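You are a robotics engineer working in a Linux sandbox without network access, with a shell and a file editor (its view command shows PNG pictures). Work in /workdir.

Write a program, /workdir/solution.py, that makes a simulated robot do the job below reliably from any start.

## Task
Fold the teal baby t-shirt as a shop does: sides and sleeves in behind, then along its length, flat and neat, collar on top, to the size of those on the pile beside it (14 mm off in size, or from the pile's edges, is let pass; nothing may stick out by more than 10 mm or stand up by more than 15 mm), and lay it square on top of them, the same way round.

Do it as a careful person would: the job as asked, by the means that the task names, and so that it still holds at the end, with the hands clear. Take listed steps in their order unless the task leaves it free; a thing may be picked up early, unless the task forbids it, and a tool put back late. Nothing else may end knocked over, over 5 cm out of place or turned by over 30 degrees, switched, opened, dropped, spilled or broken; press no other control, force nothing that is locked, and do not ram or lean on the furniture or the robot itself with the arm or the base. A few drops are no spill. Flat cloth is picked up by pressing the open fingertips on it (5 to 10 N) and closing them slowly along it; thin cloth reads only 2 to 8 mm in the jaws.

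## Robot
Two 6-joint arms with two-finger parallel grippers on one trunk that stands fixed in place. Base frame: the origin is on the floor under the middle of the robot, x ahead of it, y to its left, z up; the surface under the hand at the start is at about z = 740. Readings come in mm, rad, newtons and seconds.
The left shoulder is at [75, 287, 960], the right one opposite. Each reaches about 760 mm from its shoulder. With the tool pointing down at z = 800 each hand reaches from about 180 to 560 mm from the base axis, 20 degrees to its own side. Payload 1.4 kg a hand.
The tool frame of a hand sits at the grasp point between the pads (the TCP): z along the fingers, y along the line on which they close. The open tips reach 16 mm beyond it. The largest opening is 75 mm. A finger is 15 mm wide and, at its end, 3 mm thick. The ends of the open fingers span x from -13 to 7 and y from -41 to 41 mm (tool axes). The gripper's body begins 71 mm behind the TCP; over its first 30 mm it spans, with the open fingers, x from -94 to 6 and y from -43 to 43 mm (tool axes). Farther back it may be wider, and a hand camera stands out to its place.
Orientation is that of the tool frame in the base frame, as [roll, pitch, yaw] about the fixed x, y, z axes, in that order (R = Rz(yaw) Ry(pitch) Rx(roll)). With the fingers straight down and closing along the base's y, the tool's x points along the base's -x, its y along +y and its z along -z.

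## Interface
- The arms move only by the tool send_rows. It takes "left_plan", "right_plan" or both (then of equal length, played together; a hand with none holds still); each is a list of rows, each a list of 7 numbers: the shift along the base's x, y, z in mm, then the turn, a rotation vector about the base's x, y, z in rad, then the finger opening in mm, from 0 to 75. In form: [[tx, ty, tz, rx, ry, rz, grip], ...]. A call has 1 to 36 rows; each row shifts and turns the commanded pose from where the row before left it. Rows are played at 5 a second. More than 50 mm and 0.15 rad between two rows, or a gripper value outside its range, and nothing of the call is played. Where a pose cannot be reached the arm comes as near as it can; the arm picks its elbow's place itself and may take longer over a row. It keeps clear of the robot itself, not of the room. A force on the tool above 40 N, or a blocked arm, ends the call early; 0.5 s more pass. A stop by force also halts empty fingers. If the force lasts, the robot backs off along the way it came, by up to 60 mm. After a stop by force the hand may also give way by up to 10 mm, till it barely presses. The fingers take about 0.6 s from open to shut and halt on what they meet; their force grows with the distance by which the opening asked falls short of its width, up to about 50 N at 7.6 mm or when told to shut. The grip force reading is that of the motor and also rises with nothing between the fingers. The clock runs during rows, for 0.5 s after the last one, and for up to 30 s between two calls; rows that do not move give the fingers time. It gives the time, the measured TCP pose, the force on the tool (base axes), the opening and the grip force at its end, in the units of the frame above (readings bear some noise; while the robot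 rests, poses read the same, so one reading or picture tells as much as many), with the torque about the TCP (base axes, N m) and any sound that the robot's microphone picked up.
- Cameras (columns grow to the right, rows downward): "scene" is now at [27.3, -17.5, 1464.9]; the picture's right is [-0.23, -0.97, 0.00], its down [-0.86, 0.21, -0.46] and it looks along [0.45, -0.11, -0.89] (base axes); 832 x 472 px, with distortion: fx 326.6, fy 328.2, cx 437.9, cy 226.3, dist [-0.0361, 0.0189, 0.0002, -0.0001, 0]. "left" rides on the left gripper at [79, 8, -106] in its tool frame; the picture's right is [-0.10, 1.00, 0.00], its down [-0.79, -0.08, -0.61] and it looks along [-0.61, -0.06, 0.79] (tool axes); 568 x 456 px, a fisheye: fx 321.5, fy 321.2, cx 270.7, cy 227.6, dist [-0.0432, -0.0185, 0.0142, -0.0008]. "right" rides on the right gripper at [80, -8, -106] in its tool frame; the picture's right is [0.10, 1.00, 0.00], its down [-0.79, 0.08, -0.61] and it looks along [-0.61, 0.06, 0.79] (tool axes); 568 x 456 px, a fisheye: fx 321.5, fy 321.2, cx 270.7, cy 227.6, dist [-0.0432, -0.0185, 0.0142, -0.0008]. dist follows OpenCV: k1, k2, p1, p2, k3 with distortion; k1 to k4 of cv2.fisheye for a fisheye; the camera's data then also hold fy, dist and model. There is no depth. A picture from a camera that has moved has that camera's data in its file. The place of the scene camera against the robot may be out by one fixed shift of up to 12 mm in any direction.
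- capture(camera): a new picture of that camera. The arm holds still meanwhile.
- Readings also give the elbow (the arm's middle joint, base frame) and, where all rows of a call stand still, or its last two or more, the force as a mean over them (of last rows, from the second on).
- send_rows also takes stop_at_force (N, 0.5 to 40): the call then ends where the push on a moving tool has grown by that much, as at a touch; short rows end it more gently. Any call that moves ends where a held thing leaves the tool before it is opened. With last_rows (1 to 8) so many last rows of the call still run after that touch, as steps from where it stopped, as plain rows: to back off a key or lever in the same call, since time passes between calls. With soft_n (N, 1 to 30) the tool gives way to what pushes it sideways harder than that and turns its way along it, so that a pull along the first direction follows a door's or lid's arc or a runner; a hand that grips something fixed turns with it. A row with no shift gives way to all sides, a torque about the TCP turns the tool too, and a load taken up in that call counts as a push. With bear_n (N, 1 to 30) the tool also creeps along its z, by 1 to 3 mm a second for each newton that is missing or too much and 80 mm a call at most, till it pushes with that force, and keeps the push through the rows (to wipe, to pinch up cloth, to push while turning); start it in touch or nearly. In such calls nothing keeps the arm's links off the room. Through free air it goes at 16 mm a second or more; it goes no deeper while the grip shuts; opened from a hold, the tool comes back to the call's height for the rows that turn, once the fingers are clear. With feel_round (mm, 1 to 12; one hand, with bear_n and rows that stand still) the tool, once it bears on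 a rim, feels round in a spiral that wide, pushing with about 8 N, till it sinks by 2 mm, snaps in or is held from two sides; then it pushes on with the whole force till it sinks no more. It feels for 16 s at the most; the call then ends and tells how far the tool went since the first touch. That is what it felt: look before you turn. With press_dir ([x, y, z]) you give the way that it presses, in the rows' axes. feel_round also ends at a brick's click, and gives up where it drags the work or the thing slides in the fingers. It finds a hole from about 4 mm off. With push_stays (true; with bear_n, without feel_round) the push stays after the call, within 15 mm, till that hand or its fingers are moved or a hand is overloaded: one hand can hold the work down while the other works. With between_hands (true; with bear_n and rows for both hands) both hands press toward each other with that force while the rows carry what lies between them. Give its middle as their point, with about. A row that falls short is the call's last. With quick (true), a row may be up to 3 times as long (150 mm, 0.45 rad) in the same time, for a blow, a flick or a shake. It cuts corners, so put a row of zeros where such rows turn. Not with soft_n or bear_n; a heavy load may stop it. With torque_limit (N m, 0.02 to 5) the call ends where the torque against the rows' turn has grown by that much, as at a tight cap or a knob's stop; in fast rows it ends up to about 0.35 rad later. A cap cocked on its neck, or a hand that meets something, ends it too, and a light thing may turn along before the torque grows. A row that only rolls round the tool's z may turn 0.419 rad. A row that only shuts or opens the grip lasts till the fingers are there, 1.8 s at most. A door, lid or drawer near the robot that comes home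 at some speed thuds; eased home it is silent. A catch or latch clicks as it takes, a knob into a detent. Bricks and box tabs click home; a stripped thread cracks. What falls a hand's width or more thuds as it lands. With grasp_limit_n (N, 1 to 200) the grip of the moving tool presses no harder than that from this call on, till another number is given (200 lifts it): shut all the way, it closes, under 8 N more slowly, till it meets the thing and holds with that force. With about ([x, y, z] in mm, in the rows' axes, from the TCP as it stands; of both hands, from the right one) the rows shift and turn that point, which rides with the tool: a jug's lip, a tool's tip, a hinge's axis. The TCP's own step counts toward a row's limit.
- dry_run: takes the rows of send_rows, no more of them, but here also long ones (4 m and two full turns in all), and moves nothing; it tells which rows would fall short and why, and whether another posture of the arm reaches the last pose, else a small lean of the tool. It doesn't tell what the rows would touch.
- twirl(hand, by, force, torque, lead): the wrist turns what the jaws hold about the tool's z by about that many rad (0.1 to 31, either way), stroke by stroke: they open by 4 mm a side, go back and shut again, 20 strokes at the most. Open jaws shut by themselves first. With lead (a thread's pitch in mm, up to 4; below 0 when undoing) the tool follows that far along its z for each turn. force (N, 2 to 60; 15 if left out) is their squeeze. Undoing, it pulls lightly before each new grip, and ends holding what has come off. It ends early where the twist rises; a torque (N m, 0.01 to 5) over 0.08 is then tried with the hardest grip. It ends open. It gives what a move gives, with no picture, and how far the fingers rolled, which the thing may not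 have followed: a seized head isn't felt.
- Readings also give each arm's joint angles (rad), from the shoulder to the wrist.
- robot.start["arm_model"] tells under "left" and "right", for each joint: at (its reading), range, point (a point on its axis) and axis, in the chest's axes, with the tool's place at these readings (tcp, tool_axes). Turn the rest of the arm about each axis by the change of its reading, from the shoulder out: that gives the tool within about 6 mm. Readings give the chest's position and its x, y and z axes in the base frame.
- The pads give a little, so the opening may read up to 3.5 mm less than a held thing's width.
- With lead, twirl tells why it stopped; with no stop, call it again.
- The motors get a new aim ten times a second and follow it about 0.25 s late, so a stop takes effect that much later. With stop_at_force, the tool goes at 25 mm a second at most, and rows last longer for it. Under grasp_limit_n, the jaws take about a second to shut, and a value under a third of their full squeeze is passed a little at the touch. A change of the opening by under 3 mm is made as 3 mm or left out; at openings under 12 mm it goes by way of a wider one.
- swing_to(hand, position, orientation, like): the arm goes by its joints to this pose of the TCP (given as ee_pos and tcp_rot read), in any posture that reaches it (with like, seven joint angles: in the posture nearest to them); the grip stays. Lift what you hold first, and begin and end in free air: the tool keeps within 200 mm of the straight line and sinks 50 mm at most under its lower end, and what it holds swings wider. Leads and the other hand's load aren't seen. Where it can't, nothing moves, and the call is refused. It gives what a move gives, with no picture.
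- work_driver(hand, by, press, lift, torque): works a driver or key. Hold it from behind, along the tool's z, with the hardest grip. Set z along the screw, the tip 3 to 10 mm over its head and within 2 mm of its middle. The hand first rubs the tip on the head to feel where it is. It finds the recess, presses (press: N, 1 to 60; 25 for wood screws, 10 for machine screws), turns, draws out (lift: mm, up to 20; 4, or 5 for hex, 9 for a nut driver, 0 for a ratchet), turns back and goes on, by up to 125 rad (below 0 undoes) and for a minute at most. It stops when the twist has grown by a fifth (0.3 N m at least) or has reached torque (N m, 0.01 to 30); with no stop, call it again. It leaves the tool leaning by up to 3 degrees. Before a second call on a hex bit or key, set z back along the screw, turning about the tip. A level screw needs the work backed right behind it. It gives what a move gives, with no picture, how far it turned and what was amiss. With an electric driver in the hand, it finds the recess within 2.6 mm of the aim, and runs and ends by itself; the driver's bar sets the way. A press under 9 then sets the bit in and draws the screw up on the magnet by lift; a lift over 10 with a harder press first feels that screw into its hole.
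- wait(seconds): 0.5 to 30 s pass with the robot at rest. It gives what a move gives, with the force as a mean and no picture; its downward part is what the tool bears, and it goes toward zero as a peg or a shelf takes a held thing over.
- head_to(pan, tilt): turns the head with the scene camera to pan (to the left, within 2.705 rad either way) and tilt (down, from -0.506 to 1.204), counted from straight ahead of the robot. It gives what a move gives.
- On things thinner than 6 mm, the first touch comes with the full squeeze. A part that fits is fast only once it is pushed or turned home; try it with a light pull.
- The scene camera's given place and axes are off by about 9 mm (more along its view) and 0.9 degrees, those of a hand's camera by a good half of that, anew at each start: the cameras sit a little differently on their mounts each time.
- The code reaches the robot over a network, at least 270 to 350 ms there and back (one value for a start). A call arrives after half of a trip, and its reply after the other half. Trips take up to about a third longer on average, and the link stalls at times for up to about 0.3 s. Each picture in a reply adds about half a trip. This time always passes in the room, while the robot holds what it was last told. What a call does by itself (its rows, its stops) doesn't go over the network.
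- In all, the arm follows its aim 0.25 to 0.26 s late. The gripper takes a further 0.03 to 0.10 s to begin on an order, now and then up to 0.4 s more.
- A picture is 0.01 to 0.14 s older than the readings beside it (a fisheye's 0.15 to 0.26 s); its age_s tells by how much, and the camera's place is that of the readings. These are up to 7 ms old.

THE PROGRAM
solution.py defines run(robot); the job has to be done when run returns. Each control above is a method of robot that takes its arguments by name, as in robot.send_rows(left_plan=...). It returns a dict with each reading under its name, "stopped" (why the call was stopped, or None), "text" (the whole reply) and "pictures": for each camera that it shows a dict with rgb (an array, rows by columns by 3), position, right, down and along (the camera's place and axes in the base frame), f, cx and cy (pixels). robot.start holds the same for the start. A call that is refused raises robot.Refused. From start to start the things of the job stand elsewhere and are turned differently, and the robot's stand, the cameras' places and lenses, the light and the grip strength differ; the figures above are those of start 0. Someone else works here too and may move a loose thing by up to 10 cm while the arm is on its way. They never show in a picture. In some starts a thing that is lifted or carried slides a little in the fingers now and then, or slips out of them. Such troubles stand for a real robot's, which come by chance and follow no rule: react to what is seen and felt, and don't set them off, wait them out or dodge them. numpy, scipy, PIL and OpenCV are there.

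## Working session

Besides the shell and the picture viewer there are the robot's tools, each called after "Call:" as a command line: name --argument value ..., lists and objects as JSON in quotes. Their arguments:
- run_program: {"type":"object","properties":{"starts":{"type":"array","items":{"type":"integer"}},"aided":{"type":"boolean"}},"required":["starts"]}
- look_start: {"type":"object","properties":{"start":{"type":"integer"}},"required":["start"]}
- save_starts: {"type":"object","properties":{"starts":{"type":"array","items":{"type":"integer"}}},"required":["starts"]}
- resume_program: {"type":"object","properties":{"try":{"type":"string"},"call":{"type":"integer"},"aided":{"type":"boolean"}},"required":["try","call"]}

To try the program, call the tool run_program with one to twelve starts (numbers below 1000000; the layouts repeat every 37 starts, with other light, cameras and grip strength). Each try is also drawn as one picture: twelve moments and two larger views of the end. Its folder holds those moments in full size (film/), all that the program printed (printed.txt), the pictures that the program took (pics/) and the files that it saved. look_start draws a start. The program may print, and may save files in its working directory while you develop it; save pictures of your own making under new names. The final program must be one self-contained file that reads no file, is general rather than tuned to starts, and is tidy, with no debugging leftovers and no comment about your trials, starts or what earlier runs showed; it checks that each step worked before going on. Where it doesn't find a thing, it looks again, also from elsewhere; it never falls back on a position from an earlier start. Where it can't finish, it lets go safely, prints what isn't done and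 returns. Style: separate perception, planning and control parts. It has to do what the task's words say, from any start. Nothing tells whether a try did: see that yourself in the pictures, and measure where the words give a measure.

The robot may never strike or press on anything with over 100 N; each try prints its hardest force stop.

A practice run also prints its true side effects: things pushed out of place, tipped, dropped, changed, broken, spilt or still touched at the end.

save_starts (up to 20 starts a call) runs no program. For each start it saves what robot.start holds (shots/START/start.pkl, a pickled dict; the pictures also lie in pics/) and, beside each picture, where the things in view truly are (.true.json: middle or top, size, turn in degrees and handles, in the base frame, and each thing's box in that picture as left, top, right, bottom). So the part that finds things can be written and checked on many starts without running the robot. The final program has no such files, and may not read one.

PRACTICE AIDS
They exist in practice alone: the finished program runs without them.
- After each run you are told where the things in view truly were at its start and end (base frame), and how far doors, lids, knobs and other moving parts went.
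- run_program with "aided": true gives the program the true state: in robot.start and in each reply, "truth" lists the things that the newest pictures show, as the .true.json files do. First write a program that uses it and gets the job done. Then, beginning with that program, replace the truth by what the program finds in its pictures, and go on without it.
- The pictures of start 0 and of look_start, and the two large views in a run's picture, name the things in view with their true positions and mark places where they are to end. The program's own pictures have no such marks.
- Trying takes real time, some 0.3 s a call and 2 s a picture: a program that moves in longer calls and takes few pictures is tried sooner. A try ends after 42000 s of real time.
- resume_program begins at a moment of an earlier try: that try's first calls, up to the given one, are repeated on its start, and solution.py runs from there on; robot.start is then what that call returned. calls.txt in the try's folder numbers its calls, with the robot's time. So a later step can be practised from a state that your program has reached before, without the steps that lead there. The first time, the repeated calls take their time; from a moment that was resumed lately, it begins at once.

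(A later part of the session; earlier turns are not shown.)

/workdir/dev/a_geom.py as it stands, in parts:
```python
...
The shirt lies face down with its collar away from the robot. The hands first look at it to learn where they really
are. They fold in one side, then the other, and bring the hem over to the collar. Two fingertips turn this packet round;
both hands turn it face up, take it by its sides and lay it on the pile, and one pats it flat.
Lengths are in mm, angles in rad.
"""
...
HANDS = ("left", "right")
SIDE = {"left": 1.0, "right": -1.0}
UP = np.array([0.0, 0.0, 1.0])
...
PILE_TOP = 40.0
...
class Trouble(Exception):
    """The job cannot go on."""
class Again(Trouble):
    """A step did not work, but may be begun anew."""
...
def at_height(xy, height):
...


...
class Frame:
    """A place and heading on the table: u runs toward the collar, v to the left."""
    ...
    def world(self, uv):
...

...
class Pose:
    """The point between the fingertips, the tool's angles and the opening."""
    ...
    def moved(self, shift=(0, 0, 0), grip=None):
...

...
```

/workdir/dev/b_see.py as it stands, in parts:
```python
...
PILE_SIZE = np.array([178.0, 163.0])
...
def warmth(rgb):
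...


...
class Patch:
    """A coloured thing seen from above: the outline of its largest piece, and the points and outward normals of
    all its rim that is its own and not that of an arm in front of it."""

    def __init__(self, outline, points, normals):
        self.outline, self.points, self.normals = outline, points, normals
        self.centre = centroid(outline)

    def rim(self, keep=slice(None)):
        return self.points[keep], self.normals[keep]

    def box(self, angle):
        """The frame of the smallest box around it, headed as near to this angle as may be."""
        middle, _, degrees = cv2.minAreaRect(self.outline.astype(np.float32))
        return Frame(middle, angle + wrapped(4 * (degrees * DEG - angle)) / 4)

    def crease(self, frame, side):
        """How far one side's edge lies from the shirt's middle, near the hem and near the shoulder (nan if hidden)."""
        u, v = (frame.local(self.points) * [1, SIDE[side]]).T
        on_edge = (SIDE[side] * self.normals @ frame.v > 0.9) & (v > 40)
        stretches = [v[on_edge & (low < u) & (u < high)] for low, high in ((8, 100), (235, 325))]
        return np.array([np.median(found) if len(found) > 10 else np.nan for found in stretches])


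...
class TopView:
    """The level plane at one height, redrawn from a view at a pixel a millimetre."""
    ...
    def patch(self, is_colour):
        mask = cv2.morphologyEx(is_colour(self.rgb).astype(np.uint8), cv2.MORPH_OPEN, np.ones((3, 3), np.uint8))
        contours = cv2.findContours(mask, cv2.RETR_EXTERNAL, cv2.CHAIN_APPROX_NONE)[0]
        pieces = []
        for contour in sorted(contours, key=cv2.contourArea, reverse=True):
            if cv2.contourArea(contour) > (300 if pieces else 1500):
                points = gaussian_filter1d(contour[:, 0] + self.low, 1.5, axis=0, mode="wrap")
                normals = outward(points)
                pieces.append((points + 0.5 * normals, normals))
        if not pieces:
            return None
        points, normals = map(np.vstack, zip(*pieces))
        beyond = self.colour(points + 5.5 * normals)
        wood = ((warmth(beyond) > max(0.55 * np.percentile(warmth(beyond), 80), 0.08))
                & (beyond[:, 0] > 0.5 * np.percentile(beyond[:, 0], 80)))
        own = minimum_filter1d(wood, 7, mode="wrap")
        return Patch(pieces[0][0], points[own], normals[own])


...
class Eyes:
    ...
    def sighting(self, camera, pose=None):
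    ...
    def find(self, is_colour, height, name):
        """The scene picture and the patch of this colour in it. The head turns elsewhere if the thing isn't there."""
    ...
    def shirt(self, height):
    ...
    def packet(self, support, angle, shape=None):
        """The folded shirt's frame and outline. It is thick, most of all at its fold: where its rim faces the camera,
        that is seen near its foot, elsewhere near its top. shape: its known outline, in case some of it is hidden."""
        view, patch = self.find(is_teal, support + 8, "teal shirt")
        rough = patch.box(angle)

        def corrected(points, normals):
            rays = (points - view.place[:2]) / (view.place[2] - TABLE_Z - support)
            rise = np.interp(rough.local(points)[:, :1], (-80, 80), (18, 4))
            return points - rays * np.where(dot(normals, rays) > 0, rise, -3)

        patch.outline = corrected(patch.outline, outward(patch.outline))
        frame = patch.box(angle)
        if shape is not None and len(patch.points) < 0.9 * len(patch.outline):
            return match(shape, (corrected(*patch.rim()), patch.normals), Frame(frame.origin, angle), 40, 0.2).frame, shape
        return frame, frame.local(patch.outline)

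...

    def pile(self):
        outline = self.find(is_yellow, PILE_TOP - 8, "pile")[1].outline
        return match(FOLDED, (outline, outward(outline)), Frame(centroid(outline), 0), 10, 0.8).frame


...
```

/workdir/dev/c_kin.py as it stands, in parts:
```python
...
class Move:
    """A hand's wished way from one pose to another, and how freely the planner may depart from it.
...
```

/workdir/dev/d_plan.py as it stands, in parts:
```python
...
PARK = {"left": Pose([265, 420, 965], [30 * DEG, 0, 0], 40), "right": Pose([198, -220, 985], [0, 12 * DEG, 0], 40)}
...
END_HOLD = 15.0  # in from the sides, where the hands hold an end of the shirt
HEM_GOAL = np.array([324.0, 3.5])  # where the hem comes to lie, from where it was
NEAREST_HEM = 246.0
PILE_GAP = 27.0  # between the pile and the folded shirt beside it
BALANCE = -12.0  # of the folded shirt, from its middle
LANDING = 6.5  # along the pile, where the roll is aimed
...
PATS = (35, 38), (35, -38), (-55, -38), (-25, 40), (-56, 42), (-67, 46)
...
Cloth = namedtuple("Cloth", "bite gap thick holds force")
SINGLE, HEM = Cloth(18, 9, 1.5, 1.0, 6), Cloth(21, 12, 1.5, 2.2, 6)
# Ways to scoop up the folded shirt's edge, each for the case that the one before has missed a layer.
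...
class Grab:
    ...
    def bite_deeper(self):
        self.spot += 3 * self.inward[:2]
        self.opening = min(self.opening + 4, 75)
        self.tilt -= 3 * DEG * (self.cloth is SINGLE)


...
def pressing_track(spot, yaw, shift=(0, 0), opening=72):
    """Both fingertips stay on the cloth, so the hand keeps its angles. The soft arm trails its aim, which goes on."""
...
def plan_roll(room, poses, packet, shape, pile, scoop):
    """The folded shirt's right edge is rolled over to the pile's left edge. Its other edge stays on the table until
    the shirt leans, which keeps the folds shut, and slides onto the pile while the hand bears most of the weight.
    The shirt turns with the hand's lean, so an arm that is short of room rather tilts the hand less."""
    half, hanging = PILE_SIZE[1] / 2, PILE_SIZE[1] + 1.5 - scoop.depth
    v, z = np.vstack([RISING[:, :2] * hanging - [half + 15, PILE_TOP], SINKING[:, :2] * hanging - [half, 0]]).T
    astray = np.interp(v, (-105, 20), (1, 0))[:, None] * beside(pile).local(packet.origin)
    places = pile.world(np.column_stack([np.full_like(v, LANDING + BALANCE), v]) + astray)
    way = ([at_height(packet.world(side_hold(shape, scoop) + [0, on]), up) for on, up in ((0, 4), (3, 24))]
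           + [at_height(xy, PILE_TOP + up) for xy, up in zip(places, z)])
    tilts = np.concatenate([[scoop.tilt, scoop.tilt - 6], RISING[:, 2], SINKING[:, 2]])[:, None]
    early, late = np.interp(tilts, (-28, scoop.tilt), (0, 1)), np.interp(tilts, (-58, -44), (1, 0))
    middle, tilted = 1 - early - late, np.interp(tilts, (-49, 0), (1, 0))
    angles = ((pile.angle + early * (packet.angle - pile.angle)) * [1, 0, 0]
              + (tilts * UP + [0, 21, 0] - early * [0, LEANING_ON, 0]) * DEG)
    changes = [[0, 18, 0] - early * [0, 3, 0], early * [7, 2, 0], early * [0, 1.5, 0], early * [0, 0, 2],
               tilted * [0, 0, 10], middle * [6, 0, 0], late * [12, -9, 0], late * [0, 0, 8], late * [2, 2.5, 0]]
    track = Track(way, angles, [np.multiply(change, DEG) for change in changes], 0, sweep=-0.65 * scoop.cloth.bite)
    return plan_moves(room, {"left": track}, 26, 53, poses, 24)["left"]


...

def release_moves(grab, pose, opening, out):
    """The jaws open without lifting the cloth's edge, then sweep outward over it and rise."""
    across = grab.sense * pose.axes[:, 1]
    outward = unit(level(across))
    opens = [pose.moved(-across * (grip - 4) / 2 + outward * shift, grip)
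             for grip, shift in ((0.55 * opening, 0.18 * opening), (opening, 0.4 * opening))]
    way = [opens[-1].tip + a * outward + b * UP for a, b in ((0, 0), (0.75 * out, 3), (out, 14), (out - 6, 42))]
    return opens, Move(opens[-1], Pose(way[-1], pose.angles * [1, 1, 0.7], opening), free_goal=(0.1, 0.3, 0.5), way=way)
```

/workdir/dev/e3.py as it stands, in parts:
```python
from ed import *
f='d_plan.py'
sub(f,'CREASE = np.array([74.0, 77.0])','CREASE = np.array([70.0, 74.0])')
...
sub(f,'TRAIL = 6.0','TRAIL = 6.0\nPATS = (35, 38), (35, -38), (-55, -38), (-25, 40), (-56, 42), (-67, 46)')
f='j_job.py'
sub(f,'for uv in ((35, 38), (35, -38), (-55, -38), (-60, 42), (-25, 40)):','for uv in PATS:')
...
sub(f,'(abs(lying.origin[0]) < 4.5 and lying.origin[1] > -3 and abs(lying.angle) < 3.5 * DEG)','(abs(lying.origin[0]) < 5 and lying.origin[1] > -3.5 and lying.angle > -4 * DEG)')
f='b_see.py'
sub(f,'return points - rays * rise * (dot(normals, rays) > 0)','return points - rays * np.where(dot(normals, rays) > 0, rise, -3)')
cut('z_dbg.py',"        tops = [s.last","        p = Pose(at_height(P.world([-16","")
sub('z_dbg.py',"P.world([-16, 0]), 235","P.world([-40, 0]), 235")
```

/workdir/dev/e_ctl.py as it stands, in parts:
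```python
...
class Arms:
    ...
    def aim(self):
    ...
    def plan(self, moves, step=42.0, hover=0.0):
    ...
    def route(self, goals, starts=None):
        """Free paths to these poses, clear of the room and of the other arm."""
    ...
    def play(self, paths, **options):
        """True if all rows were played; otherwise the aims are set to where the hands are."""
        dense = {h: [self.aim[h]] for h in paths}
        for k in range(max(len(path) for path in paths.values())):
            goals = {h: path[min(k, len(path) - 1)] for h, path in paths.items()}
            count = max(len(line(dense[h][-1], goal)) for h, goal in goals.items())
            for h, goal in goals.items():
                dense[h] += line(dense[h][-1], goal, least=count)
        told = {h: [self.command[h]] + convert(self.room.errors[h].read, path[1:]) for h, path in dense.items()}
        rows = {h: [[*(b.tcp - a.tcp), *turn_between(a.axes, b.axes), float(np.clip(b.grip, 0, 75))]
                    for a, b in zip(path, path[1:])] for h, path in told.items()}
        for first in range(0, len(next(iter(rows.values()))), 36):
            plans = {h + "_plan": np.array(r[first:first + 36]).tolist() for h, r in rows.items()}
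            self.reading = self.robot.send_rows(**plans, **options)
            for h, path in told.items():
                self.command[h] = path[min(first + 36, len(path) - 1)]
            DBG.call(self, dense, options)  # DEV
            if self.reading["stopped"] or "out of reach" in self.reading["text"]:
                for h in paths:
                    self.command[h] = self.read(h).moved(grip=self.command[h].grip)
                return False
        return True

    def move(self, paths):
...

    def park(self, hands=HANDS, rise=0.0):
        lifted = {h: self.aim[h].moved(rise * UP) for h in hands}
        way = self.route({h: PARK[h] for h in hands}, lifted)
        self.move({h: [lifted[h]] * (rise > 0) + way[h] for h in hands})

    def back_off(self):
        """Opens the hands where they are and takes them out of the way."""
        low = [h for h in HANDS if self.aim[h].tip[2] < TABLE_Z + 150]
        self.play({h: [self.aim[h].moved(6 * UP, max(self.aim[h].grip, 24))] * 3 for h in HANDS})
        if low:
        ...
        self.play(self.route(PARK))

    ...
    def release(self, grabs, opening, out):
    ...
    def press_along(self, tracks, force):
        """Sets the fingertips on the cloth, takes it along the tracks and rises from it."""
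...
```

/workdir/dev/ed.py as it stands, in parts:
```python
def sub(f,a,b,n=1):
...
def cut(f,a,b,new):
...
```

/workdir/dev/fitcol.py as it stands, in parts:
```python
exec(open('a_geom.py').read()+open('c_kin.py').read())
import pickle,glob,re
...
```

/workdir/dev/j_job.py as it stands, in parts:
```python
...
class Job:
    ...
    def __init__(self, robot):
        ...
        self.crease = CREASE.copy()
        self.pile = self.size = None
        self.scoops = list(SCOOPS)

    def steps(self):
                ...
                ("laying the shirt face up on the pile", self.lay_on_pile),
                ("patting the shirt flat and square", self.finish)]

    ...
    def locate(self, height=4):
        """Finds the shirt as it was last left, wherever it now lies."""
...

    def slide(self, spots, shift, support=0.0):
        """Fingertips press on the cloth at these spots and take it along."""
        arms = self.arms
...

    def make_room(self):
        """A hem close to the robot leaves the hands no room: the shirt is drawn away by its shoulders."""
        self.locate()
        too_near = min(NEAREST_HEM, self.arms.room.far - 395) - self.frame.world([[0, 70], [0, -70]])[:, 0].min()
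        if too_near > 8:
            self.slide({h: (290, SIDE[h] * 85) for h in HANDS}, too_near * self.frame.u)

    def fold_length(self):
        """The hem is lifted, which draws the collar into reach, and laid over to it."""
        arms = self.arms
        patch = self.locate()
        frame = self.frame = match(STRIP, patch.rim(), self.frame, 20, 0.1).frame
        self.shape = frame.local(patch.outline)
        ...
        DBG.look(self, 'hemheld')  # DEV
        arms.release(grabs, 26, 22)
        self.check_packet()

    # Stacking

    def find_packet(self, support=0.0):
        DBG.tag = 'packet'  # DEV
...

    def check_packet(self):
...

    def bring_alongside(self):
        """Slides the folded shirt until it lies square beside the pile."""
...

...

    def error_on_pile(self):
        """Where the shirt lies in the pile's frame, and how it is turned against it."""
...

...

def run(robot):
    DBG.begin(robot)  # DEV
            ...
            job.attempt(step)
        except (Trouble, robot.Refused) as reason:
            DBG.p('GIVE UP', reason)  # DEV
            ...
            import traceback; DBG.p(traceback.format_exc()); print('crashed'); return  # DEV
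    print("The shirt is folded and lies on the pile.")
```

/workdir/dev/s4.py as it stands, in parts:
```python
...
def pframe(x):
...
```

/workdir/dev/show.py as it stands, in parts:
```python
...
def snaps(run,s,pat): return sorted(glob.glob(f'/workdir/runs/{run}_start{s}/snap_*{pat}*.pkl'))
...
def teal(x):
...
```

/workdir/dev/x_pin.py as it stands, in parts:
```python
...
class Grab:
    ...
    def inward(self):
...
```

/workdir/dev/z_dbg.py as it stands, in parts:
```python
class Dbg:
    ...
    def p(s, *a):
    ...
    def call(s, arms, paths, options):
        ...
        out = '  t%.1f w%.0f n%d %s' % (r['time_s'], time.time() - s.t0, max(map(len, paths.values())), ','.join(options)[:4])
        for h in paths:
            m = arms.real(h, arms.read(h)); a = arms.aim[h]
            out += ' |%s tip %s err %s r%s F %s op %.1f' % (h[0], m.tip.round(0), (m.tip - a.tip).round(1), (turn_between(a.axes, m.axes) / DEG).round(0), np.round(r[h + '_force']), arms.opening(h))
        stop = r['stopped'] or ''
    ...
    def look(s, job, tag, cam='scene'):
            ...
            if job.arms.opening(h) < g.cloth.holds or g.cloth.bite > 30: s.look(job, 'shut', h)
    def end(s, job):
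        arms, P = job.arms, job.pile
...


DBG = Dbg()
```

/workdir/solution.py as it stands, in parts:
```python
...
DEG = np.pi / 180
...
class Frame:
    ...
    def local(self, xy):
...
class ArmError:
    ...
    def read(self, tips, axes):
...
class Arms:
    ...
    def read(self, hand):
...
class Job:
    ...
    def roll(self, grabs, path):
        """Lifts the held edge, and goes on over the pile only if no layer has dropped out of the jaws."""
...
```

View /workdir/dev/m.png

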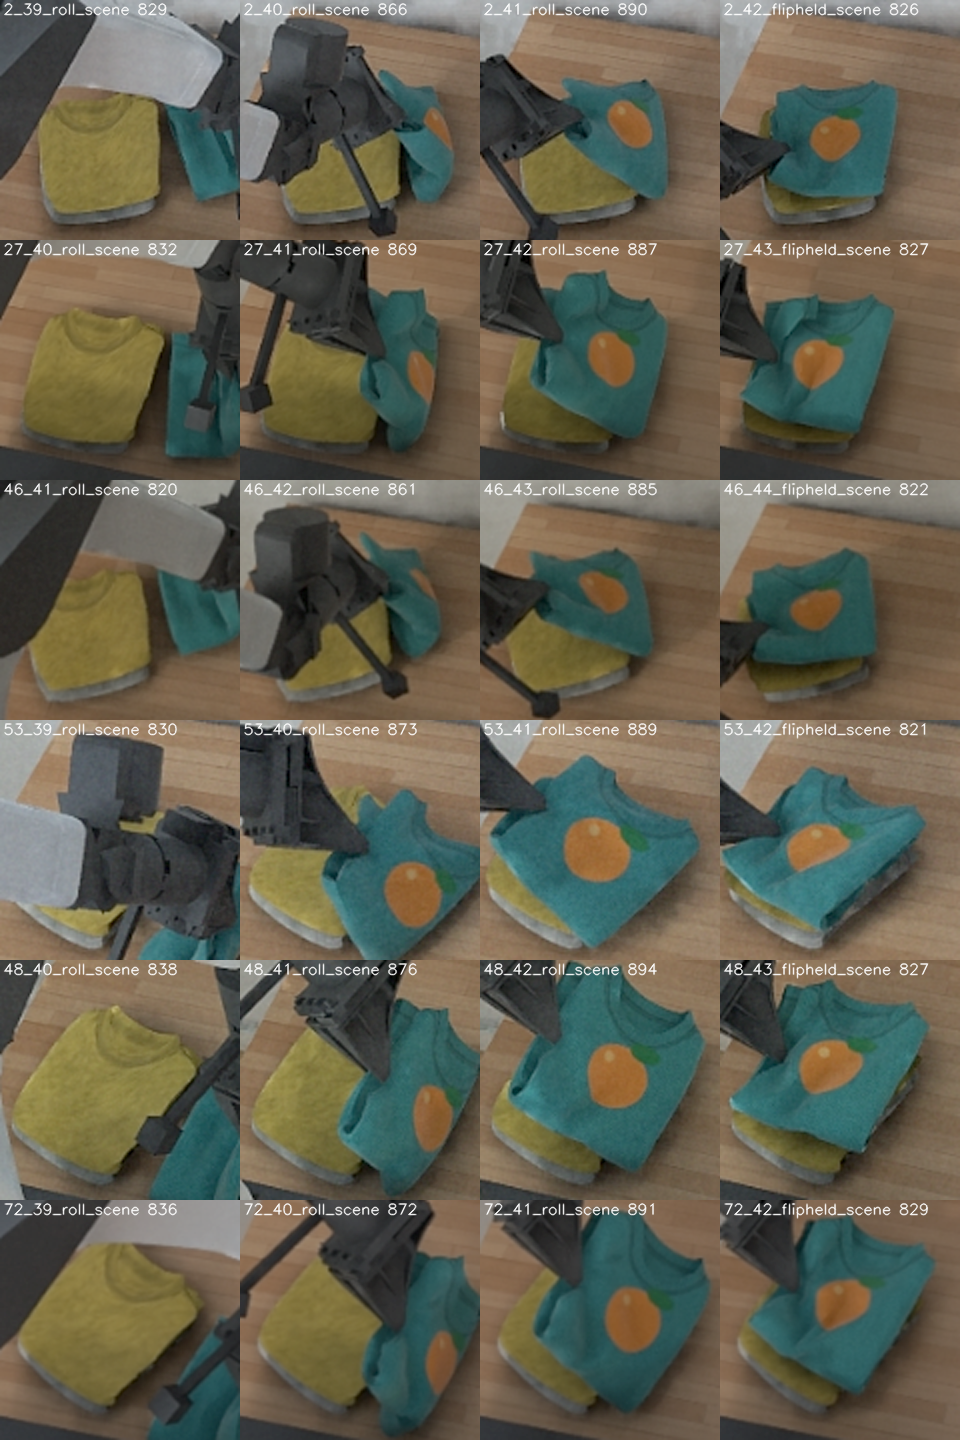

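```bash
cd /workdir/dev; export OMP_NUM_THREADS=1; grep -hE "^(LANDING|BALANCE|HELD_GOAL)" ../runs/035_start49/solution.py ../runs/036_start111/solution.py | cut -c1-50; cat > t29.py <<'E'
"""first landing along the pile, and its turn"""
from s4 import *
import re
f=lambda s:np.array([float(x) for x in re.findall(r'-?\d+\.?\d*',s)])
R=[]
for run in sys.argv[1:]:
  for d in sorted(glob.glob(f'/workdir/runs/{run}_start*')):
    if not os.path.isdir(d): continue
    s=int(d.split('start')[1]);log=open(d+'/log.txt').read()
    if 'HOLDING' not in log: continue
    P=pframe(L(snaps(run,s,'pile')[-1]));a=f(re.findall(r'^ASTRAY.*',log,re.M)[-1]);roll=f(re.findall(r'^ROLL.*',log,re.M)[-1]);H=f(re.findall(r'^HOLDING.*',log,re.M)[0])
    t=teal(L([g for g in snaps(run,s,'flipheld') if 'scene' in g][0]));c=P.local(t['centre'][:2]);n=P.local(t['neck'][:2])-c
    e=teal(L([g for g in snaps(run,s,'laid') if 'scene' in g][-1]));ce=P.local(e['centre'][:2]);k=P.local(np.array(e['corners'])[:,:2]);ne=P.local(e['neck'][:2])
    k=k[np.argsort(np.arctan2(*(k-ce).T[::-1]))] # near right, far right, far left, near left
    ang=np.mean([np.arctan2(*(k[1]-k[0])[::-1]),np.arctan2(*(k[2]-k[3])[::-1]),np.arctan2(*(k[3]-k[0])[::-1])-np.pi/2])/DEG
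    R.append((int(run),s,np.linalg.norm(P.origin-[60,300]),P.angle/DEG,roll[2],a[0],a[2],H[0],c[0],H[2],np.arctan2(n[1],n[0])/DEG,ce[0],ang,ne[0]))
R=np.array(R)
for r in R[np.argsort(R[:,2])]: print('%d %3d r %3.0f head %3.0f lean %3.0f astray %4.1f %4.1f | Hu %4.1f true %4.1f | Hang %4.1f true %5.1f | end u %4.1f ang %4.1f neck %3.0f'%tuple(r))
N=dict(r=2,head=3,lean=4,au=5,aa=6)
for col,name in((7,'Hu'),(8,'true u'),(11,'end u'),(12,'end angle')):
  y=R[:,col];print(name,'mean %.1f sd %.1f'%(y.mean(),y.std()))
  for keys in(['r'],['lean'],['r','head'],['lean','au'],['r','au'],['r','head','au'],['lean','aa']):
    A=np.column_stack([1+0*y]+[R[:,N[k]]-R[:,N[k]].mean() for k in keys]);c=np.linalg.lstsq(A,y,rcond=None)[0];r=y-A@c;se=np.sqrt(np.diag(np.linalg.inv(A.T@A))*(r@r)/(len(y)-len(c)))
    print('  ',' '.join('%s %.3f(%.3f)'%z for z in zip(keys,c[1:],se[1:])),'rms %.1f'%np.sqrt(r@r/(len(y)-len(c))))
print(R[:,2:7].mean(0))
E
python3 t29.py 035 036
```

```text
BALANCE = -12.0  # of the folded shirt, from its m
LANDING = 5.0  # along the pile, where the roll is
HELD_GOAL = Frame((6, -2), -2 * DEG)  # how the sh
BALANCE = -12.0  # of the folded shirt, from its m
LANDING = 6.5  # along the pile, where the roll is
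HELD_GOAL = Frame((7, -2), -2 * DEG)  # how the sh
35 109 r 251 head -24 lean -15 astray  1.9  0.7 | Hu  8.4 true  1.1 | Hang  2.0 true  -0.8 | end u -3.6 ang  6.0 neck  86
36 146 r 251 head -24 lean -15 astray  4.0 -0.4 | Hu  7.6 true  2.0 | Hang -1.3 true  -0.1 | end u -2.7 ang  3.5 neck  91
35  85 r 252 head -14 lean -14 astray  3.5  1.1 | Hu  7.2 true -1.0 | Hang -4.7 true  -9.2 | end u -6.8 ang  2.7 neck  84
35  49 r 297 head  22 lean   9 astray -3.4  1.2 | Hu  1.4 true -3.9 | Hang -6.7 true  -6.1 | end u -8.7 ang -2.3 neck  80
35  55 r 303 head  -7 lean   6 astray  1.6  0.8 | Hu -1.3 true -5.6 | Hang -1.6 true  -5.0 | end u -5.3 ang -2.0 neck  83
35  54 r 306 head  24 lean  15 astray -0.6  1.8 | Hu  7.1 true -0.5 | Hang -2.0 true  -2.3 | end u -4.7 ang  0.4 neck  86
36 128 r 306 head  24 lean  14 astray  1.1  2.1 | Hu -2.7 true -9.1 | Hang -7.6 true  -8.9 | end u -11.5 ang -4.3 neck  83
35  59 r 321 head -20 lean   2 astray -0.7  0.1 | Hu  8.1 true  0.9 | Hang -1.4 true  -7.7 | end u -3.8 ang  1.6 neck  87
36 133 r 321 head -20 lean  -0 astray -2.5  0.6 | Hu  4.4 true  2.5 | Hang -8.1 true -10.6 | end u -5.0 ang  0.0 neck  83
36 124 r 331 head   2 lean  14 astray  2.2  1.6 | Hu -1.5 true -6.0 | Hang -3.9 true  -3.3 | end u -7.0 ang -4.1 neck  80
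35  75 r 331 head -26 lean -11 astray -2.1 -0.1 | Hu  1.1 true -4.5 | Hang -5.5 true  -5.3 | end u -7.1 ang -2.8 neck  86
36 118 r 347 head  -2 lean  20 astray  0.1  0.3 | Hu  3.8 true -2.0 | Hang -1.5 true -10.1 | end u -2.1 ang -2.5 neck  86
35  83 r 357 head  28 lean  35 astray  5.9  1.7 | Hu -0.7 true -2.0 | Hang -7.3 true  -8.9 | end u -8.1 ang -5.3 neck  80
35  43 r 371 head  32 lean  33 astray -0.0 -0.5 | Hu -8.6 true -11.4 | Hang -3.8 true  -5.4 | end u -8.4 ang -5.0 neck  89
36 117 r 371 head  32 lean  34 astray  3.0  2.5 | Hu  1.1 true -1.7 | Hang -1.0 true  -1.7 | end u -3.4 ang -1.3 neck  90
36 140 r 378 head  -6 lean  16 astray -3.0  0.5 | Hu  0.4 true -2.1 | Hang -8.2 true -10.3 | end u -8.0 ang -2.8 neck  85
36 134 r 394 head -10 lean  21 astray  0.0  3.2 | Hu  0.7 true -3.3 | Hang -3.5 true  -1.7 | end u -4.8 ang -1.5 neck  84
35  60 r 394 head -10 lean  15 astray -0.2  0.7 | Hu -2.8 true -7.1 | Hang -8.8 true  -8.6 | end u -9.9 ang -1.9 neck  78
36 125 r 409 head  11 lean  30 astray  4.1  1.3 | Hu -2.9 true -7.6 | Hang -8.6 true  -4.3 | end u -10.2 ang -4.8 neck  80
35  52 r 425 head   7 lean  34 astray  0.8  0.1 | Hu -2.3 true -4.1 | Hang -5.5 true  -1.6 | end u -6.3 ang -3.4 neck  83
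36 111 r 430 head  -7 lean  14 astray  2.7  0.3 | Hu  6.5 true -1.1 | Hang -8.3 true -10.0 | end u -8.7 ang -1.3 neck  79
36 135 r 431 head   6 lean  20 astray -2.6  3.8 | Hu -1.6 true -7.9 | Hang -3.5 true  -2.0 | end u -7.7 ang -2.9 neck  79
35  90 r 459 head -19 lean  26 astray -2.2 -0.8 | Hu -2.1 true -7.1 | Hang -8.0 true  -8.5 | end u -10.5 ang -4.1 neck  79
36 127 r 459 head -19 lean  39 astray -1.6 -0.2 | Hu -1.3 true -6.0 | Hang -6.9 true  -6.0 | end u -9.2 ang -3.4 neck  78
Hu mean 1.2 sd 4.4
   r -0.039(0.013) rms 3.8
   lean -0.182(0.042) rms 3.4
   r -0.036(0.011) head -0.094(0.037) rms 3.4
   lean -0.182(0.043) au 0.233(0.277) rms 3.4
   r -0.039(0.013) au -0.007(0.329) rms 3.9
   r -0.035(0.012) head -0.099(0.039) au 0.176(0.301) rms 3.5
   lean -0.184(0.044) aa 0.182(0.625) rms 3.4
true u mean -3.6 sd 3.6
   r -0.028(0.011) rms 3.3
   lean -0.118(0.040) rms 3.2
   r -0.027(0.010) head -0.067(0.034) rms 3.1
   lean -0.118(0.041) au 0.224(0.264) rms 3.2
   r -0.028(0.012) au 0.053(0.285) rms 3.4
   r -0.025(0.011) head -0.073(0.035) au 0.189(0.272) rms 3.1
   lean -0.118(0.042) aa -0.024(0.597) rms 3.3
end u mean -6.8 sd 2.6
   r -0.020(0.008) rms 2.4
   lean -0.059(0.032) rms 2.5
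   r -0.019(0.008) head -0.025(0.026) rms 2.4
   lean -0.059(0.032) au 0.147(0.207) rms 2.5
   r -0.020(0.008) au 0.026(0.204) rms 2.4
   r -0.019(0.008) head -0.027(0.027) au 0.077(0.210) rms 2.4
   lean -0.062(0.033) aa 0.201(0.463) rms 2.5
end angle mean -1.7 sd 2.8
   r -0.029(0.007) rms 2.2
   lean -0.132(0.024) rms 1.9
   r -0.027(0.006) head -0.068(0.020) rms 1.9
   lean -0.132(0.024) au 0.139(0.155) rms 1.9
   r -0.029(0.008) au -0.042(0.194) rms 2.3
   r -0.026(0.006) head -0.070(0.021) au 0.089(0.164) rms 1.9
   lean -0.133(0.025) aa 0.087(0.351) rms 1.9
[353.9  -0.8  14.2   0.5   0.9]
```

```bash
cd /workdir/dev; mkdir -p old11; cp a_geom.py b_see.py c_kin.py d_plan.py e_ctl.py z_dbg.py j_job.py old11/; cat > e4.py <<'E'
from ed import *
# ---- geometry
sub('a_geom.py','''are. They fold in one side, then the other, and bring the hem over to the collar. Two fingertips turn this packet round;
both hands turn it face up, take it by its sides and lay it on the pile, and one pats it flat.
''','''are. They fold in one side, then the other, and bring the hem over to the collar. The left hand slides the folded shirt
beside the pile, scoops up its right edge and rolls it over onto the pile, which turns it face up. It then draws the
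shirt square, pats it flat and looks at the result from above.
''')
# ---- perception
sub('b_see.py','''    all its rim that is its own and not that of an arm in front of it."""

    def __init__(self, outline, points, normals):
        self.outline, self.points, self.normals = outline, points, normals
''','''    all its rim that is its own and not that of an arm in front of it. face_up: a print shows on it."""

    def __init__(self, outline, points, normals, face_up):
        self.outline, self.points, self.normals, self.face_up = outline, points, normals, face_up
''')
sub('b_see.py','''        pieces = []
        for contour in sorted(contours, key=cv2.contourArea, reverse=True):
''','''        contours, pieces = sorted(contours, key=cv2.contourArea, reverse=True), []
        for contour in contours:
''')
sub('b_see.py','''        return Patch(pieces[0][0], points[own], normals[own])
''','''        enclosed = cv2.drawContours(np.zeros_like(mask), contours, 0, 1, cv2.FILLED) > mask
        return Patch(pieces[0][0], points[own], normals[own], (warmth(self.rgb[enclosed]) > 0.15).sum() > 1000)
''')
sub('b_see.py','''        view, patch = self.find(is_teal, support + 8, "teal shirt")
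        rough = patch.box(angle)
''','''        view, patch = self.find(is_teal, support + 8, "teal shirt")
        if patch.face_up != (support > 0):
            raise Trouble("the shirt lies the wrong way up")
        rough = patch.box(angle)
''')
sub('b_see.py','''    def pile(self):
''','''    def from_above(self, hand, pose, pile):
        """The shirt's outline in the pile's frame, as the camera of a hand that stands over it sees it."""
        view = self.calibration.view(self.sighting(hand, pose))
        DBG.top(view, pile)  # DEV
        patch = TopView(view, pile.origin - 180, pile.origin + 180, PILE_TOP + 8).patch(is_teal)
        return pile.local((patch or self.shirt(PILE_TOP + 8)).outline)

    def pile(self):
''')
# ---- planning
sub('d_plan.py','HEM_GOAL = np.array([324.0, 3.5])  # where the hem comes to lie, from where it was',
    'HEM_GOAL = np.array([324.0, 8.0])  # where the hem is laid: a little to the left, for the roll shifts it back')
sub('d_plan.py','LANDING = 6.5','LANDING = 4.0')
sub('d_plan.py','Frame((7, -2), -2 * DEG)','Frame((4.5, -3), -2 * DEG)')
sub('d_plan.py','Cloth(21, 12, 1.5, 2.2, 6)','Cloth(21, 12, 1.5, 1.3, 6)')
sub('d_plan.py','''        self.spot += 3 * self.inward[:2]
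        self.opening = min(self.opening + 4, 75)
''','''        self.spot += 5 * self.inward[:2]
        self.opening = min(self.opening + 5, 75)
''')
sub('d_plan.py','''    half, hanging = PILE_SIZE[1] / 2, PILE_SIZE[1] + 1.5 - scoop.depth
''','''    half = PILE_SIZE[1] / 2
    hanging = half + np.ptp(shape[abs(shape[:, 0] - BALANCE) < 30, 1]) / 2 + 4 - scoop.depth
''')
sub('d_plan.py','''def release_moves(''','''def overview_move(start, pile):
    """To where the hand's camera looks down on the pile."""
    goal = Pose(at_height(pile.world([-25, 0]), 225), [pile.angle, 0, 0], 0)
    return Move(start, goal, free_goal=(0.1, 0.2, 0.05), roam=45.0)


def release_moves(''')
# ---- control
sub('e_ctl.py','''        """True if all rows were played; otherwise the aims are set to where the hands are."""''',
 '''        """True if all rows were played; otherwise the aims are set to where the hands are: after a stop, both."""''')
sub('e_ctl.py','''                for h in paths:
                    self.command[h] = self.read(h).moved(grip=self.command[h].grip)
''','''                for h in HANDS if self.reading["stopped"] else paths:
                    self.command[h] = self.read(h).moved(grip=self.command[h].grip)
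''')
cut('e_ctl.py','    def park(self','    def back_off','''    def park(self, hands=HANDS):
        self.move(self.route({h: PARK[h] for h in hands}))

''')
# ---- job
cut('j_job.py','    def slide(self','    def fold_length','''    def make_room(self):
        """A hem close to the robot leaves the hands no room: the shirt is drawn away by its shoulders."""
        self.locate()
        arms, frame = self.arms, self.frame
        too_near = min(NEAREST_HEM, arms.room.far - 395) - frame.world([[0, 70], [0, -70]])[:, 0].min()
        if too_near > 8:
            spots = {h: at_height(frame.world([290, SIDE[h] * 85]), 5) for h in HANDS}
            arms.press_along({h: pressing_track(spot, frame.angle, too_near * frame.u) for h, spot in spots.items()}, 4)
            arms.park()
            DBG.p('SLID', too_near)  # DEV

''')
sub('j_job.py','        self.pile = self.size = None\n','        self.pile = None\n')
sub('j_job.py','''        arms.release(grabs, 26, 22)
        self.check_packet()
''','''        arms.release(grabs, 26, 22)
        self.find_packet()
''')
cut('j_job.py','    def find_packet','    def bring_alongside','''    def find_packet(self):
        """Finds the folded shirt on the table, and checks its size."""
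        DBG.tag = 'packet'  # DEV
        self.frame, self.shape = self.eyes.packet(0, self.frame.angle)
        size = np.ptp(self.shape, axis=0)
        DBG.p('PACKET', self.frame.origin, self.frame.angle / DEG, size)  # DEV
        if size[0] > 320:
            raise Again("the hem has not stayed folded over")
        if abs(size - PILE_SIZE).max() > 35:
            raise Trouble("the shirt has not come out at the size of the pile")

''')
cut('j_job.py','    def error_on_pile','def run(robot)','''    def pat_flat(self):
        arms, hand = self.arms, "left"
        DBG.tag = 'laid'  # DEV
        lying, _ = self.eyes.packet(PILE_TOP, self.pile.angle)
        DBG.p('LAID', self.pile.local(lying.origin), (lying.angle - self.pile.angle) / DEG, np.ptp(_, axis=0))  # DEV
        if np.linalg.norm(self.pile.local(lying.origin)) > 50:
            raise Trouble("the shirt does not lie on the pile")
        for uv in PATS:
            spot = at_height(lying.world(uv), PILE_TOP + 11)
            arms.press_along({hand: pressing_track(spot, lying.angle, opening=40)}, 6)

    def inspect(self):
        arms, hand = self.arms, "left"
        path = arms.plan({hand: overview_move(arms.aim[hand], self.pile)})[hand]
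        arms.move({hand: path[1:] + path[-1:] * 2})
        DBG.tag = 'top'  # DEV
        outline = self.eyes.from_above(hand, arms.read(hand), self.pile)
        arms.park([hand])
        low, high = outline.min(0), outline.max(0)
        off = abs(np.array([high - low - PILE_SIZE, high - PILE_SIZE / 2, low + PILE_SIZE / 2])).max()
        DBG.p('FINAL', low, high, 'off', off); DBG.look(self, 'laid')  # DEV
        if off > TOLERANCE:
            raise Trouble(f"it lies on the pile, but {off:.0f} mm off in size or from the edges")


''')
sub('j_job.py','''                ("patting the shirt flat and square", self.finish)]''','''                ("patting the shirt flat", self.pat_flat),
                ("matching the pile's size and edges", self.inspect)]''')
sub('d_plan.py','NEAREST_HEM = 246.0\n','NEAREST_HEM = 246.0\nTOLERANCE = 14.0  # in size, and from the pile\'s edges\n')
cut('j_job.py','        except (Trouble, robot.Refused) as reason:','    print("The shirt is folded','''        except Exception as reason:
            import traceback; DBG.p('GIVE UP', reason, '' if isinstance(reason, Trouble) else traceback.format_exc())  # DEV
            job.arms.back_off()
            print(f"Not done: {', '.join(name for name, _ in steps[done:])} ({reason}).")
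            return
''')
s=open('z_dbg.py').read();i=s.index('    def end(s, job)');j=s.index('DBG = Dbg()')
open('z_dbg.py','w').write(s[:i]+'''    def top(s, v, P):
        import pickle
        pickle.dump((v.place, v.axes, P.origin, P.angle), open('topview.pkl', 'wb'))


'''+s[j:])
E
cat ed.py; python3 e4.py && ./mk.sh a_geom.py b_see.py c_kin.py d_plan.py e_ctl.py z_dbg.py j_job.py; cat fake.py
```

```text
def sub(f,a,b,n=1):
    s=open(f).read();assert s.count(a)>=1,(f,a);open(f,'w').write(s.replace(a,b) if n==0 else s.replace(a,b,n))
def cut(f,a,b,new):
    s=open(f).read();i=s.index(a);j=s.index(b,i) if b else len(s);open(f,'w').write(s[:i]+new+s[j:])
built
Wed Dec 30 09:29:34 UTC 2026
"""Kinematic stand-in with crude cloth and pictures: checks row limits, reach, and that the program runs through."""
from lib import *
import sys
Rot=Rotation
class Refused(Exception): pass
def cloud(shape):
    lo=shape.min(0);m=np.zeros((np.ptp(shape,axis=0)+2).astype(int)[::-1],np.uint8);cv2.fillPoly(m,[np.round(shape-lo).astype(np.int32)],1)
    return np.argwhere(m)[:,::-1]+lo
class Fake:
    Refused=Refused
    def __init__(s,i):
        s.start=start(i);s.l=l=LAY[i]
        s.start['truth']=json.load(open(f'/workdir/shots/{i}/pics/000_scene.true.json'))['things']
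        s.r=dict(s.start); s.t=0
        s.p={h:np.array(s.r[h+'_ee_pos']) for h in HANDS};s.R={h:Rot.from_euler('xyz',s.r[h+'_tcp_rot']) for h in s.p};s.g={h:75 for h in s.p}
        s.c=Frame(l['hem'],l['ang']).world(cloud(SHIRT));s.y=Frame(l['pile'],l['pang']).world(cloud(FOLDED));s.hold={};s.let=[];s.z=3;s.folds=0;s.worst=(99,)
        s.cal=Calibration(np.random.default_rng(i).normal(size=36)*.8);s.room=Room(l['pivot'][0]+337,l['pivot'][1]+75,s.cal.errors);s.calls=0;s.hook=None
    def rp(s,h): return Pose(s.p[h]+s.R[h].as_matrix()@TIP,tool_angles(s.R[h].as_matrix()),s.g[h])
    def tp(s,h): return convert(s.cal.errors[h].real,[s.rp(h)])[0]
    def tip(s,h): return s.tp(h).tip
    def out(s):
        r=dict(s.r);r['time_s']=s.t;r['text']='';r['stopped']=None;s.calls+=1
        for h in s.p: r[h+'_ee_pos']=s.p[h]+[0,0,max(742-s.tip(h)[2],0)];r[h+'_tcp_rot']=s.R[h].as_euler('xyz');r[h+'_opening']=max(s.g[h],6.5 if h in s.hold else 0);r[h+'_force']=[0,0,0]
        if s.hook: s.hook(s)
        return r
    def cloth(s,was,yaws,bear):
        tips={h:s.tip(h) for h in HANDS}
        for h,t in tips.items():
            if s.g[h]<1 and h not in s.hold and t[2]<800 and np.linalg.norm(s.c-t[:2],axis=1).min()<10: s.hold[h]=dict(at=t[:2].copy(),high=False)
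        for h,k in s.hold.items(): k['high']|=tips[h][2]>770
        pr=[h for h in bear if s.g[h]>71 and s.c.size and np.linalg.norm(s.c-tips[h][:2],axis=1).min()<5]
        if pr:
            h=pr[0];dy=wrapped(tool_angles(s.R[h].as_matrix())[0]-yaws[h]);s.c=Frame(was[h][:2]+.97*(tips[h]-was[h])[:2],dy/1.065).world(s.c-was[h][:2])
        if s.folds==3 and s.hold:
            if s.hold['left']['high'] and s.g['left']<1:
                s.c=Frame(tips['left'],s.l['pang']).world(cloud(np.array([(-76,25),(-76,-137),(98,-137),(98,25.)])));s.z=54
        elif len(s.hold)==2:
            b=np.mean([tips[h] for h in HANDS],0);a=np.mean([k['at'] for k in s.hold.values()],0)
            if s.folds==2:
                u=heading(s.l['ang']);H=b[2]-740;d=(b[:2]-a)@u-55*(H/124)**2
                if d<0 and 'top' not in s.hold['left']:
                    s.c+=d*u
                    for k in s.hold.values(): k['at']+=d*u
                if H>120 and np.linalg.norm(tips['left']-was['left'])<.1: s.hold['left']['top']=1
            if max(s.g.values())<1 and all(k['high'] and tips[h][2]<772 for h,k in s.hold.items()):
                c=s.hold['left'].setdefault('c0',s.c);b=b[:2];g=3.5 if s.folds<2 else 20
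                n=unit(b-a);d=(c-(a+b)/2)@n+g*(s.folds<2);s.c=c-2*np.minimum(d,0)[:,None]*n+(d<0)[:,None]*7*n*np.minimum(-d/15,1)[:,None]*(s.folds<2)
                if s.folds>=2: s.c=Frame(b,np.arctan2(*(tips['left']-tips['right'])[1::-1])-np.pi/2).world(cloud(np.array([(28,81),(28,-81),(-148,-81),(-148,81.)])*[1 if s.folds==2 or tips['left'][0]>380 else -1,1]));s.z=14
        done=[h for h in s.hold if s.g[h]>8]
        if done:
            if s.folds<4: s.folds+=s.hold[done[0]]['high']
            else: s.let+=done
            for h in done: del s.hold[h]
    def send_rows(s,left_plan=None,right_plan=None,**k):
        q=3 if k.get('quick') else 1
        if left_plan and right_plan: assert len(left_plan)==len(right_plan)
        n=len(left_plan or right_plan);assert 1<=n<=36
        for j in range(n):
            was={h:s.tip(h) for h in HANDS};yaws={h:tool_angles(s.R[h].as_matrix())[0] for h in HANDS}
            for h,pl in(('left',left_plan),('right',right_plan)):
                if pl is None: continue
                r=pl[j];assert np.linalg.norm(r[:3])<=50*q and np.linalg.norm(r[3:6])<=.15*q and 0<=r[6]<=75,(h,r)
                s.p[h]=s.p[h]+r[:3];s.R[h]=Rot.from_rotvec(r[3:6])*s.R[h];s.g[h]=r[6]
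            if k.get('stop_at_force') and any(pl and s.tip(h)[2]-abs(s.R[h].as_matrix()[2,1])*s.g[h]/2<742 for h,pl in(('left',left_plan),('right',right_plan))):
                s.t+=j*.2+.85;return dict(s.out(),stopped='touch')
            s.cloth(was,yaws,[h for h,pl in(('left',left_plan),('right',right_plan)) if pl and k.get('bear_n')])
            a=s.room.spare({h:(s.tip(h)[None],s.tp(h).angles[None]) for h in HANDS})[:,0]
            names=[h[0]+m for h in HANDS for m in('Reach','Furn','Table','Body','Fold')]+['AA','AA','HH']
            a[[2,7]]=99 if k else a[[2,7]]+14;s.worst=min(s.worst,(round(a.min()),names[a.argmin()],round(s.t),j))
        if k.get('bear_n'):
            for h,pl in(('left',left_plan),('right',right_plan)):
                if pl: s.p[h][2]+=736+(s.z>50)*50-s.tip(h)[2]+abs(s.R[h].as_matrix()[2,1])*s.g[h]/2
        s.t+=n*.2+.85;return s.out()
    def head_to(s,**k): s.t+=1.5;return s.out()
    def wait(s,seconds): s.t+=seconds;return s.out()
    def capture(s,camera):
        s.t+=.4;p=dict(s.start['pictures'][camera]);p['dist']=np.zeros(5)
        if camera=='scene':
            a=np.array([np.cos(.2)*np.cos(1.05),np.sin(.2)*np.cos(1.05),-np.sin(1.05)]);r=np.array([np.sin(.2),-np.cos(.2),0]);p.update(along=a,right=r,down=np.cross(a,r),position=np.array([28,0,1465.]))
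        else:
            R=s.R[camera].as_matrix();k=SIDE[camera]
            r=unit([-.1*k,.995,0]);a=unit([-.61,-.0613*k,.79]);p.update(position=s.p[camera]+R@[79,8*k,-106],right=R@r,down=R@np.cross(a,r),along=R@a)
        stated=dict(p);v=s.cal.view(Sighting(camera,View(p),s.rp(camera) if camera in HANDS else None));p.update(position=v.place,right=v.axes[0],down=v.axes[1],along=v.axes[2])
        H,W=p['rgb'].shape[:2];u,v=np.meshgrid((np.arange(W)-p['cx'])/p['f'],(np.arange(H)-p['cy'])/p['fy'])
        if camera!='scene': r=np.hypot(u,v)+1e-9;u,v=u*np.tan(r)/r,v*np.tan(r)/r
        d=p['along']+u[...,None]*p['right']+v[...,None]*p['down'];im=np.full((H,W,3),120,np.uint8)
        def hit(z): return p['position'][:2]+d[...,:2]*((740+z-p['position'][2])/np.minimum(d[...,2],-1e-3))[...,None]
        x=hit(0);im[(x[...,0]<s.room.far)&(x[...,1]>s.room.right)&(x[...,1]<s.room.right+750)]=(135,100,72)
        for pts,z,c in((s.y,32,(140,118,48)),(s.c,s.z,(30,80,80))):
            m=np.zeros((1400,1400),np.uint8);q=np.round(pts+[0,500]).astype(int).clip(0,1399);m[q[:,1],q[:,0]]=1;m=cv2.morphologyEx(m,cv2.MORPH_CLOSE,np.ones((3,3),np.uint8))
            im[cv2.remap(m,(hit(z)+[0,500]).astype(np.float32),None,cv2.INTER_NEAREST)>0]=c
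        if camera=='scene': im[hit(122)[...,0]<157]=35
        else:
            for k in(1,-1): cv2.fillPoly(im,[np.round(project(p,s.tp(camera).tcp+np.array([(x,k*(s.g[camera]/2+y),z) for x,y,z in[(6,0,11),(6,2.5,11),(6,25,-55),(-8,0,-50)]])@s.tp(camera).axes.T)).astype(np.int32)],(50,50,50))
        p=dict(stated,rgb=im)
        return dict(pictures={camera:p},truth=s.start['truth'],stopped=None,text='')
if __name__=='__main__':
    for i in sys.argv[1:]:
        os.makedirs('/tmp/fk/'+i,exist_ok=True);os.chdir('/tmp/fk/'+i);os.system('rm -f snap*')
        g={};exec(compile(open('/workdir/solution.py').read(),'/workdir/solution.py','exec'),g);f=Fake(int(i));t0=time.process_time();g['run'](f)
        P=Frame(f.l['pile'],f.l['pang']);q=P.local(f.c)
        print(i,'t %.0f cpu %.0f'%(f.t,time.process_time()-t0),'worst',f.worst,'box',q.min(0).round(),q.max(0).round(),flush=True)
```

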